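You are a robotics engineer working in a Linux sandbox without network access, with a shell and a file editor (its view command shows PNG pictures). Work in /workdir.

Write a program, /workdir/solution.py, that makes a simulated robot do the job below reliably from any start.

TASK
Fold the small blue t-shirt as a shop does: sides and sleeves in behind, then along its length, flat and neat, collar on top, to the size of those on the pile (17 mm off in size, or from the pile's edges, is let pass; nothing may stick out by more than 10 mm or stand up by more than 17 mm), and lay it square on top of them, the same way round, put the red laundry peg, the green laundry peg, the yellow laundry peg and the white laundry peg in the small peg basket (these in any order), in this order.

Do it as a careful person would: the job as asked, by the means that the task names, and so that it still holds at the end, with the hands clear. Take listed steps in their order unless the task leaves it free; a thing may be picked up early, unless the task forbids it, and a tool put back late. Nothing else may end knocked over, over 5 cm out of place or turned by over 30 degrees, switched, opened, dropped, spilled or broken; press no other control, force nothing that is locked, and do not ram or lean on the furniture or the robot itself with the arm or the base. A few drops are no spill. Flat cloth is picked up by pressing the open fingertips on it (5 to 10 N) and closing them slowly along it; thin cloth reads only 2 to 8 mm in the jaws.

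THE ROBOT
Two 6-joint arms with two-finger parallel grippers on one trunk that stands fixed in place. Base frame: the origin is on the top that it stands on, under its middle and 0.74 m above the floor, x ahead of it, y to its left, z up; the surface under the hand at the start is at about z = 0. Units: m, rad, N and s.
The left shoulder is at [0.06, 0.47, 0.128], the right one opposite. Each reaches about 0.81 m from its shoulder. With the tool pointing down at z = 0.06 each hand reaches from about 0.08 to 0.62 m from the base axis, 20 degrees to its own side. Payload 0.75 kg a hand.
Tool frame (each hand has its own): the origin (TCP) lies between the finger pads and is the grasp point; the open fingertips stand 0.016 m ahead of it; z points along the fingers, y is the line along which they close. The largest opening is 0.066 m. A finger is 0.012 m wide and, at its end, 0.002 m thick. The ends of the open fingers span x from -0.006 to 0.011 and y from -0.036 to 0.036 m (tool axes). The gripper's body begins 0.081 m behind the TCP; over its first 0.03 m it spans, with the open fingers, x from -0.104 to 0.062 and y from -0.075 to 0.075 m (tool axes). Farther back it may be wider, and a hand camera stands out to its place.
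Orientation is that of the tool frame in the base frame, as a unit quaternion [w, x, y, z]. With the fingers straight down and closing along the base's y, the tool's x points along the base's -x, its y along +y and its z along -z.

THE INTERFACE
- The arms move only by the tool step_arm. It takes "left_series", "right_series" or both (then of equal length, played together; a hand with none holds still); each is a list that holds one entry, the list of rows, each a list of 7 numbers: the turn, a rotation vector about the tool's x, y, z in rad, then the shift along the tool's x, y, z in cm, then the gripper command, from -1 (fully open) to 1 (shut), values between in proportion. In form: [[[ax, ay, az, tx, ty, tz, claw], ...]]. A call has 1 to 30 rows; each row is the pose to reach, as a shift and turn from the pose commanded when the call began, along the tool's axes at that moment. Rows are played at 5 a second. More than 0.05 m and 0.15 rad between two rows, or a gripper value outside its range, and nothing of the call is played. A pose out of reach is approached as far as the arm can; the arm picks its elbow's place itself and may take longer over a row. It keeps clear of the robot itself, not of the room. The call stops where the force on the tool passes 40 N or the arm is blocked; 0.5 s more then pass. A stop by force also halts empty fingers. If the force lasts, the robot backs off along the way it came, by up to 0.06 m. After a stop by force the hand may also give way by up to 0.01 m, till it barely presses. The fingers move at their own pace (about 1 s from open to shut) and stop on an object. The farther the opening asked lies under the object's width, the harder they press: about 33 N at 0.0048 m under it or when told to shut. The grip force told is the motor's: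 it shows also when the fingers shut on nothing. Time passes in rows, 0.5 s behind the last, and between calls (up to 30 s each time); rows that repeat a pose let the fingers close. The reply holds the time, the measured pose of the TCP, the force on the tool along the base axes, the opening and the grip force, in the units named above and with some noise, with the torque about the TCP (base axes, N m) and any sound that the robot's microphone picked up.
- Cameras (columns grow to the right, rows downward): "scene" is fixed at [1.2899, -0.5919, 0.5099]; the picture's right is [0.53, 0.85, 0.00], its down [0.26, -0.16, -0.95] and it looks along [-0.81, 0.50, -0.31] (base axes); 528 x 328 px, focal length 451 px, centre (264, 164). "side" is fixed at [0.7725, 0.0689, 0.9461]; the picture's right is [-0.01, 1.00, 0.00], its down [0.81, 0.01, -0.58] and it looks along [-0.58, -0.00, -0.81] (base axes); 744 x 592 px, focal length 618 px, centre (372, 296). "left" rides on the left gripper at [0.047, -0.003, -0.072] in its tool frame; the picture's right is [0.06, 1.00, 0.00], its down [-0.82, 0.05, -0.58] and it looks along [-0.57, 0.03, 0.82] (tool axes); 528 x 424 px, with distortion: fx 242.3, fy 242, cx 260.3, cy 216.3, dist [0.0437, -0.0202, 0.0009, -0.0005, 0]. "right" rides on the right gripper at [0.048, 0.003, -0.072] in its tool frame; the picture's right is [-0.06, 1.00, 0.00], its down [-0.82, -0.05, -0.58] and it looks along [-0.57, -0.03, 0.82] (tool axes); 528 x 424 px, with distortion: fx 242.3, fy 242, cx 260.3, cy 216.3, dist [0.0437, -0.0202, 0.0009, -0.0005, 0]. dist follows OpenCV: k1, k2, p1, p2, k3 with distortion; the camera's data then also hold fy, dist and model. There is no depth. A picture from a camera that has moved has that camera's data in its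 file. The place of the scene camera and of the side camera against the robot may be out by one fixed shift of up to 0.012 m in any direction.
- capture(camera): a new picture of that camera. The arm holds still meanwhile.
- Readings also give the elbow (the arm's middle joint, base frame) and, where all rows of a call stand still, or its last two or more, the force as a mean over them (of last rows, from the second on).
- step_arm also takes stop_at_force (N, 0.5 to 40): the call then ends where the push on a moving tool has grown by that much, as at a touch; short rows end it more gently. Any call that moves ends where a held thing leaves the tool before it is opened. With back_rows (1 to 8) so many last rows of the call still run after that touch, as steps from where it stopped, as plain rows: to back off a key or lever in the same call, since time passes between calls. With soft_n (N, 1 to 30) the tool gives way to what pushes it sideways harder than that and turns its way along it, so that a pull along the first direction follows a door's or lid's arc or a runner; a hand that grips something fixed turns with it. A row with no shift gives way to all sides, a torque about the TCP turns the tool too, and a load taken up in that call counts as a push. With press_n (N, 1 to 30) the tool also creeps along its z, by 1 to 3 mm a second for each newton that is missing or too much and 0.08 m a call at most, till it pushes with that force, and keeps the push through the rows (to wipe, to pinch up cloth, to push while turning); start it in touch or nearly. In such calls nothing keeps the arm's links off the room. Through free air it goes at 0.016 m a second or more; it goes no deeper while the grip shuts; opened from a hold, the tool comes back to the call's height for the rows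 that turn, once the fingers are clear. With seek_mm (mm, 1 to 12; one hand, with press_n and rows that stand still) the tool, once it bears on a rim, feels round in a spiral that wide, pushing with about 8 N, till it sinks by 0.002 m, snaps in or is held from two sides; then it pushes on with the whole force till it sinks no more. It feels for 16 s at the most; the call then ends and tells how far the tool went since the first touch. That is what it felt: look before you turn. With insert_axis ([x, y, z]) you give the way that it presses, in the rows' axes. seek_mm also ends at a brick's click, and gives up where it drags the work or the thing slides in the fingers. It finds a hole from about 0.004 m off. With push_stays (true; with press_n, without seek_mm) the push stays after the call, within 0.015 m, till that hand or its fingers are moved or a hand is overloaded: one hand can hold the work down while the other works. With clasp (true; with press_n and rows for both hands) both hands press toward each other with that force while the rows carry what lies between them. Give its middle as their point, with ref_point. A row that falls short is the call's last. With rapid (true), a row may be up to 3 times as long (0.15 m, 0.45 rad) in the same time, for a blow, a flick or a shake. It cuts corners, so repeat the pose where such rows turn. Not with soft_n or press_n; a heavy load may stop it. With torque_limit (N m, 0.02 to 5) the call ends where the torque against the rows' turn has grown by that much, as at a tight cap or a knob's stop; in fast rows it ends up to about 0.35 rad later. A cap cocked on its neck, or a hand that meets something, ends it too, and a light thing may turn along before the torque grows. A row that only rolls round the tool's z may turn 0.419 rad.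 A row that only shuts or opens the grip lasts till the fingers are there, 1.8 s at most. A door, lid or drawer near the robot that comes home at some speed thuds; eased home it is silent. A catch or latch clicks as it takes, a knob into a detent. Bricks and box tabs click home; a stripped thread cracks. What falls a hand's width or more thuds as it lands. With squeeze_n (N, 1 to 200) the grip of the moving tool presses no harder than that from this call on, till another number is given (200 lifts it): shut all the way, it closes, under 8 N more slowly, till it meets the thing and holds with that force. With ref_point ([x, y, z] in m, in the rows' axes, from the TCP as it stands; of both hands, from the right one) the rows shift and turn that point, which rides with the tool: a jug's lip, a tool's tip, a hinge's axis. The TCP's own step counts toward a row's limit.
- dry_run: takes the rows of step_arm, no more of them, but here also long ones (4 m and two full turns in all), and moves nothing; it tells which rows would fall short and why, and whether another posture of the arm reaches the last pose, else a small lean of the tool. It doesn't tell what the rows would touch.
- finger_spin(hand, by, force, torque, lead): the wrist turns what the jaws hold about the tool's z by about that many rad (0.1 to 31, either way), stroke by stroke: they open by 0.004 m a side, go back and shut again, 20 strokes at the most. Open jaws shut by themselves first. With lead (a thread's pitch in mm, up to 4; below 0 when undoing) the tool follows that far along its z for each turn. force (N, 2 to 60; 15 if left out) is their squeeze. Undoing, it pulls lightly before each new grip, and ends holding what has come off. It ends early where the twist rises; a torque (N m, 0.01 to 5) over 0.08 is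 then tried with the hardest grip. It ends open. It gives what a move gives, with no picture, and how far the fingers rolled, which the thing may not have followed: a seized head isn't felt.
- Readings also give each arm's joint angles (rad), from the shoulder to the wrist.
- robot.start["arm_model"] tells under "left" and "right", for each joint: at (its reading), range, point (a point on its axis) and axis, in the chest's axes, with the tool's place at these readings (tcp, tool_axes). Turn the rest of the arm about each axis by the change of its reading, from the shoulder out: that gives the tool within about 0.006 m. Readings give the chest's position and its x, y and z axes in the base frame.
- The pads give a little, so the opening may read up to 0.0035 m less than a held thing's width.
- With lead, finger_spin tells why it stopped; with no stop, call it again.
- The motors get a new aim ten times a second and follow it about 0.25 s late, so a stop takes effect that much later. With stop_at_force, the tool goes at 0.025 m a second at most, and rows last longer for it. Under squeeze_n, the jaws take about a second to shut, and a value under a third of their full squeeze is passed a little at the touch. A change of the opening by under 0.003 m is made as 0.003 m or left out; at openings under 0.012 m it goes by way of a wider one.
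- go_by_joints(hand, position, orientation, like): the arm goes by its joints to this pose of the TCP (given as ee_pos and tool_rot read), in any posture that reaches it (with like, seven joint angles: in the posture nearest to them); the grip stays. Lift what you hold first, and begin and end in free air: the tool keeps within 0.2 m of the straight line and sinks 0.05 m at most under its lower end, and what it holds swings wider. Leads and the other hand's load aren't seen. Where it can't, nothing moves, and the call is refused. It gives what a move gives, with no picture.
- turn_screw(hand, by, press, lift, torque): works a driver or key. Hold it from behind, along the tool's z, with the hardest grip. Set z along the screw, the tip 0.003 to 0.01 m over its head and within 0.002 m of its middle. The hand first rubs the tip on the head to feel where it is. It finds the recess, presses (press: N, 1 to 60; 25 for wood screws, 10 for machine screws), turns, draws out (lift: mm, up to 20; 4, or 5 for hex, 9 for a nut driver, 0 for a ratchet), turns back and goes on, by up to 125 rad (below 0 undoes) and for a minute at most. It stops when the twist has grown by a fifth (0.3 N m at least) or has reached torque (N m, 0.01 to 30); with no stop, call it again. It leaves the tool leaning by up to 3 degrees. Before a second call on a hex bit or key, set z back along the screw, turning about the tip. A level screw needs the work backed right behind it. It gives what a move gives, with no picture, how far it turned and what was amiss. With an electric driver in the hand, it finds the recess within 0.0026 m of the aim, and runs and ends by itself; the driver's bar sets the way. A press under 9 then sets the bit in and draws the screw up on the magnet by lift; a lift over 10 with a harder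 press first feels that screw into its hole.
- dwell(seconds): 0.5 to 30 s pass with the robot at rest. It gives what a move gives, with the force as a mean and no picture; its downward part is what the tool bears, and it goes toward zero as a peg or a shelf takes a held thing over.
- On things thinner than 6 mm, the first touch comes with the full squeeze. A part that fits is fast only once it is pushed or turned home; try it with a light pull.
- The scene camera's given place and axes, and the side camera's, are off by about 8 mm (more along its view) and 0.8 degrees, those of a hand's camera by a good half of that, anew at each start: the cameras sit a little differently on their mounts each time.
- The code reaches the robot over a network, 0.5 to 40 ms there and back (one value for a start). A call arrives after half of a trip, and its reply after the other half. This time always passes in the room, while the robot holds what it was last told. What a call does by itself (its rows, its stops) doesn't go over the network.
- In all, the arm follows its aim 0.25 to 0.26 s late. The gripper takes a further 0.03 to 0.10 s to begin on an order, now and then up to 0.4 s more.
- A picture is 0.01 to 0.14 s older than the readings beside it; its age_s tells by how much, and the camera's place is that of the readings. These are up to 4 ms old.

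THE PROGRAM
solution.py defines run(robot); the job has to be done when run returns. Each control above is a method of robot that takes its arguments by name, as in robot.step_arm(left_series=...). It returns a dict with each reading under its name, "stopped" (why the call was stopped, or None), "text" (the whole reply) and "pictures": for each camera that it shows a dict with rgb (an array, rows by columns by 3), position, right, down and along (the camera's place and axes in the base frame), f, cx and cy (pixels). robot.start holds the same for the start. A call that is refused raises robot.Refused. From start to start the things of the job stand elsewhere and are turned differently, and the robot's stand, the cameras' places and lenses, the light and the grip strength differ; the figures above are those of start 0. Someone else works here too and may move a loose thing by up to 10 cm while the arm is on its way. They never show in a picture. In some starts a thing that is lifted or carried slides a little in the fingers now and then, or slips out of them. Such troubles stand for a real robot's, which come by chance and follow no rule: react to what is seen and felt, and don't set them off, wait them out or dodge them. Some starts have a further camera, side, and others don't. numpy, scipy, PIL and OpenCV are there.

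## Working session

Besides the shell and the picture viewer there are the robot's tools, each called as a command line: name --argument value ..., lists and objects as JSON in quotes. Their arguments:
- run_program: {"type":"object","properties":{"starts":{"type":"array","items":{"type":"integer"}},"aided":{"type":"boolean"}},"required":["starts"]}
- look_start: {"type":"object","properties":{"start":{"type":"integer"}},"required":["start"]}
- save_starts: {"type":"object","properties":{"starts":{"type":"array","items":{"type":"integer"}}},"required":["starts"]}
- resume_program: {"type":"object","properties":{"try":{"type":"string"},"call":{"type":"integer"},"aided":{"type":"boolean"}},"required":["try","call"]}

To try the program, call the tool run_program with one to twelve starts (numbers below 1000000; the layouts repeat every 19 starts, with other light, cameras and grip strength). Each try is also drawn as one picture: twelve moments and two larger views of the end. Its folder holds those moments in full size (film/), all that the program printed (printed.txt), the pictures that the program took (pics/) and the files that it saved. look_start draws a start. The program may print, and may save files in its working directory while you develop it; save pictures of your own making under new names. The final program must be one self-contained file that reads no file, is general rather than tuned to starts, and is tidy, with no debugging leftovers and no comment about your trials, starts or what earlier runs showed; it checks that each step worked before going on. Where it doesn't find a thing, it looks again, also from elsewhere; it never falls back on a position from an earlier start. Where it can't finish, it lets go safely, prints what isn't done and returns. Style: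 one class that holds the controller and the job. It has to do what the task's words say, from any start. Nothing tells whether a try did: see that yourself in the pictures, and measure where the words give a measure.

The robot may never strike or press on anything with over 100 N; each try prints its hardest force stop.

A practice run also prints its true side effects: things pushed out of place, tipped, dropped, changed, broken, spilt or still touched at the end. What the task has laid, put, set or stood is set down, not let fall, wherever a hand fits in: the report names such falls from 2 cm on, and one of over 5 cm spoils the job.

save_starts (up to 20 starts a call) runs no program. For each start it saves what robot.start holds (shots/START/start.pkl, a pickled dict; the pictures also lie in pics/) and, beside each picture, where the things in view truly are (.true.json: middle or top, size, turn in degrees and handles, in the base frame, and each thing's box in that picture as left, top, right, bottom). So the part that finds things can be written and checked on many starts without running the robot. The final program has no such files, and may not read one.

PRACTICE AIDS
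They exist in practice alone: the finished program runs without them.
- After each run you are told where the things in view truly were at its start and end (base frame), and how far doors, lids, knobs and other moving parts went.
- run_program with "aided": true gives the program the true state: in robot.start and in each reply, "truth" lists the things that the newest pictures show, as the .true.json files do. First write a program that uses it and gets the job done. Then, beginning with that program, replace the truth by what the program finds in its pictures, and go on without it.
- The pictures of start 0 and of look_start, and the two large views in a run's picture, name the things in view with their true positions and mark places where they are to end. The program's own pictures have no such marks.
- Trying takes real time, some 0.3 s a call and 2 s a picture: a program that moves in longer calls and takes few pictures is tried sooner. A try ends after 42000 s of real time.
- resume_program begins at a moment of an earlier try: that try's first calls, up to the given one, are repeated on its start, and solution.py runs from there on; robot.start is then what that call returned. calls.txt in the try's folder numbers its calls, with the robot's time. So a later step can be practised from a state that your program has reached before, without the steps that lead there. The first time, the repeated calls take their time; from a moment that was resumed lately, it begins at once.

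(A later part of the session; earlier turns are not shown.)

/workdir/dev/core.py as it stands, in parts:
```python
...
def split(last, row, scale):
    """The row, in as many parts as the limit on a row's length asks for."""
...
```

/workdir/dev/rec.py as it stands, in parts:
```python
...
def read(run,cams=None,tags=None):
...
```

View /workdir/runs/038_start160/film.png

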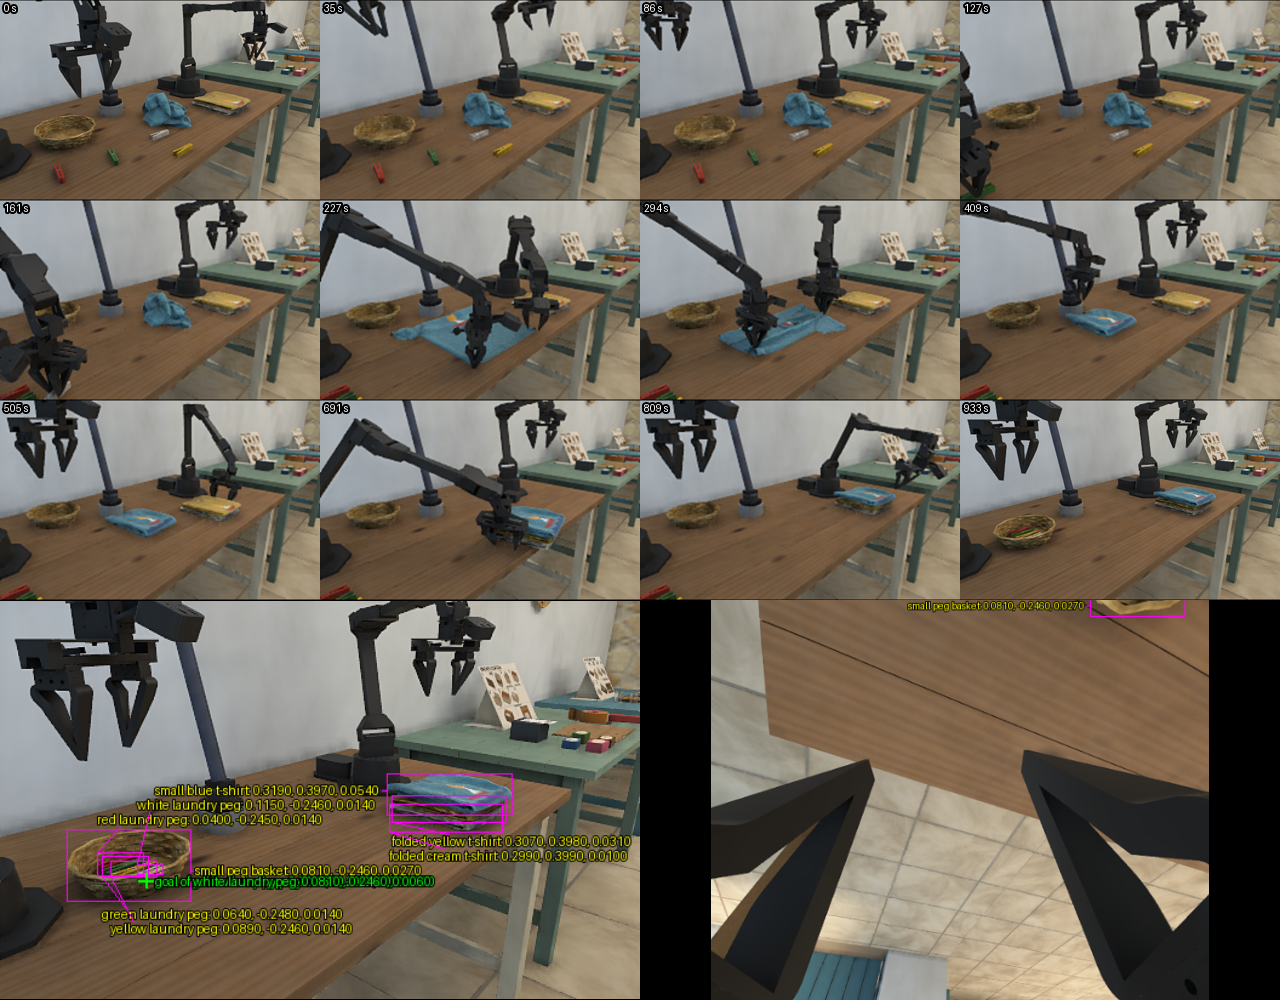

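```bash
cd /workdir && grep -n -A22 '^>> move_basket1' runs/038_start151/log.txt | cut -c1-170 | head -40; python3 - <<'E'
import ast,re,collections
src=open('/workdir/dev/core.py').read(); T=ast.parse(src)
names=collections.Counter(re.findall(r'[A-Za-z_]\w*',src))
top=set()
for n in T.body:
    if isinstance(n,(ast.FunctionDef,ast.ClassDef)): top.add(n.name)
    if isinstance(n,ast.Assign):
        for t in n.targets:
            for m in ast.walk(t):
                if isinstance(m,ast.Name): top.add(m.id)
print('unused top',[n for n in top if names[n]<2])
for c in T.body:
    if isinstance(c,ast.ClassDef): print('unused meth',[m.name for m in c.body if isinstance(m,ast.FunctionDef) and names[m.name]<2 and m.name!='__init__'])
for f in ast.walk(T):
    if isinstance(f,ast.FunctionDef):
        st={m.id for m in ast.walk(f) if isinstance(m,ast.Name) and isinstance(m.ctx,ast.Store)}|{a.arg for a in f.args.args}
        ld={m.id for m in ast.walk(f) if isinstance(m,ast.Name) and isinstance(m.ctx,ast.Load)}
        if st-ld-{'_','self'}: print('unused local',f.name,st-ld-{'_','self'})
        if st&top: print('shadow',f.name,st&top)
L=src.split('\n'); print([(k,sum(len(l)>k for l in L)) for k in (100,110,120,130,140)])
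print('no doc',[f.name for f in ast.walk(T) if isinstance(f,ast.FunctionDef) and not ast.get_docstring(f) and f.end_lineno-f.lineno>5])
E
```

```text
26:>> move_basket1 t=74.7 real=227 #49 ([-80,-210])
27-#50 step t 77.5 r1   rapid | l [271,198,439] e[1,-2,-1] F[-1.6,4.7,-7.8] w66.1 | r [271,-202,440] e[1,-2,0] F[-4.0,-6.5,-10.0] w66.1 
28-#53 step t 79.9 r1   rapid | r [175,-294,297] e[9,10,17] F[5.9,7.2,6.2] w66.1 
29-#54 step t 81.1 r1   rapid | r [165,-305,281] e[-1,-1,1] F[5.7,5.9,5.9] w66.1 
30-#56 step t 82.9 r1   rapid | r [-49,-267,280] e[1,-1,0] F[4.2,-6.2,-8.2] w66.1 
31-#58 step t 85.2 r1   rapid | l [300,361,265] e[0,1,0] F[0.9,-1.5,5.7] w66.1 
32-#59 step t 87.0 r1   rapid | r [126,-279,239] e[-1,3,-1] F[-1.3,0.1,5.7] w66.1 
33-#61 step t 88.3 r1   rapid | r [248,-201,130] e[1,-3,2] F[-7.1,-6.5,-3.1] w45.0 
34-#62 step t 91.2 r2    | r [218,-208,27] e[-1,-1,-1] F[-0.3,-1.6,6.5] w6.5 
35-#63 step t 93.7 r2    | r [-3,-184,42] e[3,-1,0] F[1.5,12.5,-2.4] w5.9 
36-#64 step t 95.8 r1    | r [12,-176,106] e[0,0,-2] F[-2.0,1.0,-7.6] w40.0 
37-#65 step t 97.4 r1   rapid | r [-57,-254,243] e[-2,2,3] F[0.3,2.0,-5.2] w66.1 
38-!! move_basket1: Hitch the basket is not where it should be
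39-#67 SNAP x1 c[306,66,33] top0.107 open0.21 oc[[323,2,2],[332,34,1],[265,129,1],[356,0,1]] n[0.287,0.013,0.03]
40-move_basket: the basket is not where it should be
41->> let_go1 t=97.4 real=245 #67 ()
42-#68 step t 98.6 r1    | l [303,362,264] e[3,2,-1] F[2.8,-0.4,6.6] w66.1 | r [-57,-255,241] e[-2,0,1] F[-4.0,8.8,6.2] w66.1 
43-#69 SNAP let_go1 c[306,66,33] top0.107 open0.21 oc[[323,2,2],[332,34,1],[265,129,1],[356,0,1]] n[0.287,0.013,0.03]
44->> move_basket2 t=98.6 real=247 #69 ([-80,-210])
45-#70 step t 99.8 r1   rapid | r [-43,-277,239] e[-2,0,-1] F[-6.1,8.3,4.1] w66.1 
46-#72 step t 101.1 r1   rapid | r [33,-195,126] e[-3,-1,-2] F[0.9,0.9,4.7] w45.0 
47-#73 step t 104.0 r2    | r [7,-205,27] e[0,0,-1] F[2.1,-1.6,9.1] w6.5 
48-#74 step t 105.0 r1    | r [-7,-181,43] e[0,2,1] F[-0.5,-9.9,-1.6] w5.9 
unused top ['is_cloth']
unused meth []
unused meth []
unused meth []
shadow narrowed {'corners'}
shadow fit_outline {'front_edge', 'corners'}
shadow half_folded {'front_edge'}
shadow find_peg {'bar'}
[(100, 171), (110, 100), (120, 45), (130, 13), (140, 6)]
no doc ['sight_lines', 'misfit', '__init__', 'call', 'send', 'capture', 'see_shirt', 'do_job', 'swung', 'jaws']
```

```bash
cd /workdir && cat dev/ed.py dev/mk.sh; for f in dev/parts/*.py; do echo "== $f"; awk 'length>120{print NR": "$0}' $f; done; grep -rn "is_cloth" dev/*.py | grep -v core.py | head -3
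```

```text
def sub(f,*pairs):
    f='/workdir/dev/'+f; s=open(f).read()
    for a,b in pairs:
        assert s.count(a)>=1,(f,a); s=s.replace(a,b)
    open(f,'w').write(s)
def between(f,a,b,new):
    f='/workdir/dev/'+f; s=open(f).read(); i=s.index(a); j=s.index(b,i) if b else len(s); open(f,'w').write(s[:i]+new+s[j:])
A,B,C,D='parts/a_geo.py','parts/b_vis.py','parts/c_ctl.py','parts/d_job.py'
#!/bin/bash
cd /workdir/dev; cat parts/a_geo.py parts/b_vis.py parts/c_ctl.py parts/d_job.py > core.py; python -m pyflakes core.py 2>/dev/null; python -c "import core"; wc -l core.py
== dev/parts/a_geo.py
216:     turn, size, way = (a.ravel() for a in np.meshgrid([0, -20, 20, -45, 45], np.arange(0, 91, 5), np.arange(0, 360, 20)))
269:     end = {h: [old if new is None else new for old, new in zip(begin[h], (*step.get(h, ()), None, None, None))] for h in begin}
277:     count = max(step.get("rows", 1), *(int(np.ceil(np.linalg.norm(end[h][0] - begin[h][0]) / speed - 0.01)) for h in begin))
== dev/parts/b_vis.py
23:     return cv2.remap(view["rgb"], uv, None, cv2.INTER_LINEAR), cv2.remap(view["clear"], uv, None, cv2.INTER_LINEAR) > 250
86:     return (red < 0) & grown(grown((red < -0.15) & (blue > -0.2), -0.003), 0.009) | grown(grown((red > 0.65) & (blue > -0.15), -0.003), 0.006)
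132:     fingers = cv2.morphologyEx((light < 0.62 * np.percentile(light, 75)).astype(np.uint8), cv2.MORPH_OPEN, np.ones((3, 3)))
145:     found = {(round(k.pt[0]), round(k.pt[1])): k for k in sift.detect(grey, grown(seen, -0.009).astype(np.uint8)) if k.size > 2.5}
239:     edge = np.vstack([np.linspace(a, b, 2 + int(np.linalg.norm(b - a) / 0.002))[:-1] for a, b in zip(corners, corners[1:])])
279:         slope = np.stack([(misses(pose + d) - misses(pose - d)) / (2 * d.sum()) for d in np.diag([0.002, 0.002, 0.5])], 1)
338:         tips, sides = np.array([tip_toward(c, unit(place - middle)) for c, place in zip(close, places)]).transpose(1, 0, 2)
340:         if np.linalg.norm(tips - places, axis=1).max() < 0.09 and max(bluntness(points, tip) for tip in tips) < 0.42 and 0.88 < length < 1.08:
372:     return points_of((chroma(picture, 1.0)[..., 0] > 0.2) & (picture[..., 0] > 120) & ~is_wood(picture) & grown(mask, -0.008))
398:         edge = [edge_toward(points, frame[2] + f * half * rotated(out, 90), out) @ out for f in np.linspace(-0.6, 0.6, 13)]
402:     holds = {h: local(frame, edge_toward(points, on(frame, size[0] / 2 - SCOOP_INSET, 0), SIDE[h] * frame[1])) for h in HANDS}
410:         size, off = packet.size, abs(local(pile, corners(packet.frame, packet.size)) - corners(frame_of((0, 0), 0), PILE_SIZE)).max()
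423:     alike = np.clip(2 * share - 0.4, 0, 1) * (np.linalg.norm(tint - share[..., None] * own, axis=-1) < 0.06 + 0.3 * share * np.linalg.norm(own))
== dev/parts/c_ctl.py
58:                       orientation=list(self.reading[hand + "_tool_rot"]), like=list(self.reading[hand + "_joint angles"]))
131:         self.travel({h: (*eased(h, p + 0.055 * UP - rot.apply(0.04 * UP), rot), opening) for h, (p, rot) in poses.items()}, hold=0)
132:         self.follow(*({h: (p + z * UP, rot) for h, (p, rot) in poses.items()} for z in (0.055, 0.026)), speed=0.025, hold=1)
140:             self.follow({h: (self.aim[h][0] - UP * np.clip(lack[h] / STIFFNESS, 0, 0.004),) for h in poses}, trimmed=True)
155:                     {**{h: (at(spots[h], max(0.012, grips[h][0][2] + 0.005)),) for h in grips}, "rows": 2}, trimmed=True)
173:                 self.follow({h: easy_pose(h, at(self.aim[h][0], min(self.aim[h][0][2], 0.1)), *attitude(self.aim[h][1])) for h in high})
176:             self.follow({h: (self.aim[h][0] + 0.003 * UP, None, max(self.opening[h], self.width(h) + 0.016)) for h in HANDS},
221:         self.travel({hand: (*easy_pose(hand, at(spot - (0.3 * height - 0.02) * direction(yaw), height), yaw), FULL_OPENING)}, hold=2)
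244:                 lags[h].append((self.slack[h] / self.friction[h], self.joints[h] - self.errors[h][:6] - views[-1]["joints"]))
== dev/parts/d_job.py
52:             region = self.table & (MAP_Y < 0.25) & ~near((0, 0), 0.07) & ~grown(is_yellow(picture) & (MAP_Y > 0.15), 0.02)
70:         self.follow({RIGHT: (p,), "speed": 0.015}, {RIGHT: (None, None, 0)}, {RIGHT: (p + 0.022 * UP,), "rows": 2}, trimmed=True)
82:         self.follow({RIGHT: (place,), "speed": 0.02}, {RIGHT: (None,)}, {RIGHT: (None, None, self.width(RIGHT) + 0.012)},
139:             options = [(hand, pushing_poses(hand, frames, point + aside, way, flip)) for hand in HANDS for flip in (0, 180)]
146:         self.travel({h: (*risen(h, start, rot), FULL_OPENING) if h == hand else viewpoint(h, *STAND_BY) for h in HANDS}, hold=0)
194:         if fingers[:, 0].max() > self.front - 0.004 or (abs(local(self.pile, fingers)) < PILE_SIZE / 2 + 0.015).all(1).any():
237:                     options.append(((inward[0] < 0) == face_up, "side" if marks[1, 0] else "hem", (grips, span, -inward[1]), abs(turn)))
260:             return {h: easy_pose(h, at(xy + SIDE[h] * span / 2 * direction(line), z), line + twist[h], (lean, 0)) for h in HANDS}
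266:         self.follow(both(out - (0.01, 0), top - 0.01), {**both(out, top - 0.03), "rows": 3}, both(out, 0.25), both(out, 0.10),
302:                 options = [(kind, hold) for down, kind, hold in self.corner_holds(frame, misses, points, face_up) if not (flat and down)]
304:                 options.insert(0 if face_up else len(options), ("fold", self.fold_line_hold(frame, (frame[1], -frame[1]))))
346:         folded = local(frame, np.array([edge_toward(points, on(frame, s, 0), -out) for s in np.linspace(0.04, 0.36, 9)]))
350:         spots = sorted([edge_toward(points, hem + 0.016 * frame[0], out) - bite * out, sleeve - bite * out], key=lambda xy: -xy[1])
378:         hem = np.median([edge_toward(points, on(frame, 0, t), -frame[0]) @ frame[0] for t in (-0.06, -0.04, 0.04, 0.06)])
399:                 middle = start + (end - start) * (min(1, 1.6 * f), f * f) + (0.02 * np.sin(np.pi * f) * abs(turn) / 90, 0)
400:                 steps.append({h: easy_pose(h, at(middle + rotated(spot - start, f * turn), self.aim[h][0][2]), attitude(grips[h][1])[0] + f * turn)
417:             return {h: (at(on(frame, s, t * SIDE[h]), z), tip * tool(angle - 90 * SIDE[h], 28 * direction(angle - 90 * SIDE[h]))) for h in HANDS}
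425:         arc = ((0.065, 0.08, 0.4), (0.22, 0.12, 0.65), (0.475, 0.13, 0.9), (0.755, 0.10, 1), (0.91, 0.06, 1), (1, 0.028, 1))
426:         self.follow({**both(pulled, 0.035, 8), "speed": 0.025}, *(both(pulled + f * (end - pulled), z, share * last) for f, z, share in arc),
534:         shares, heights = zip((0, 0.07), (0.12, 0.105), (0.3, 0.115), (0.5, 0.115), (0.7, 0.10), (0.85, 0.08), (0.95, 0.068))
```

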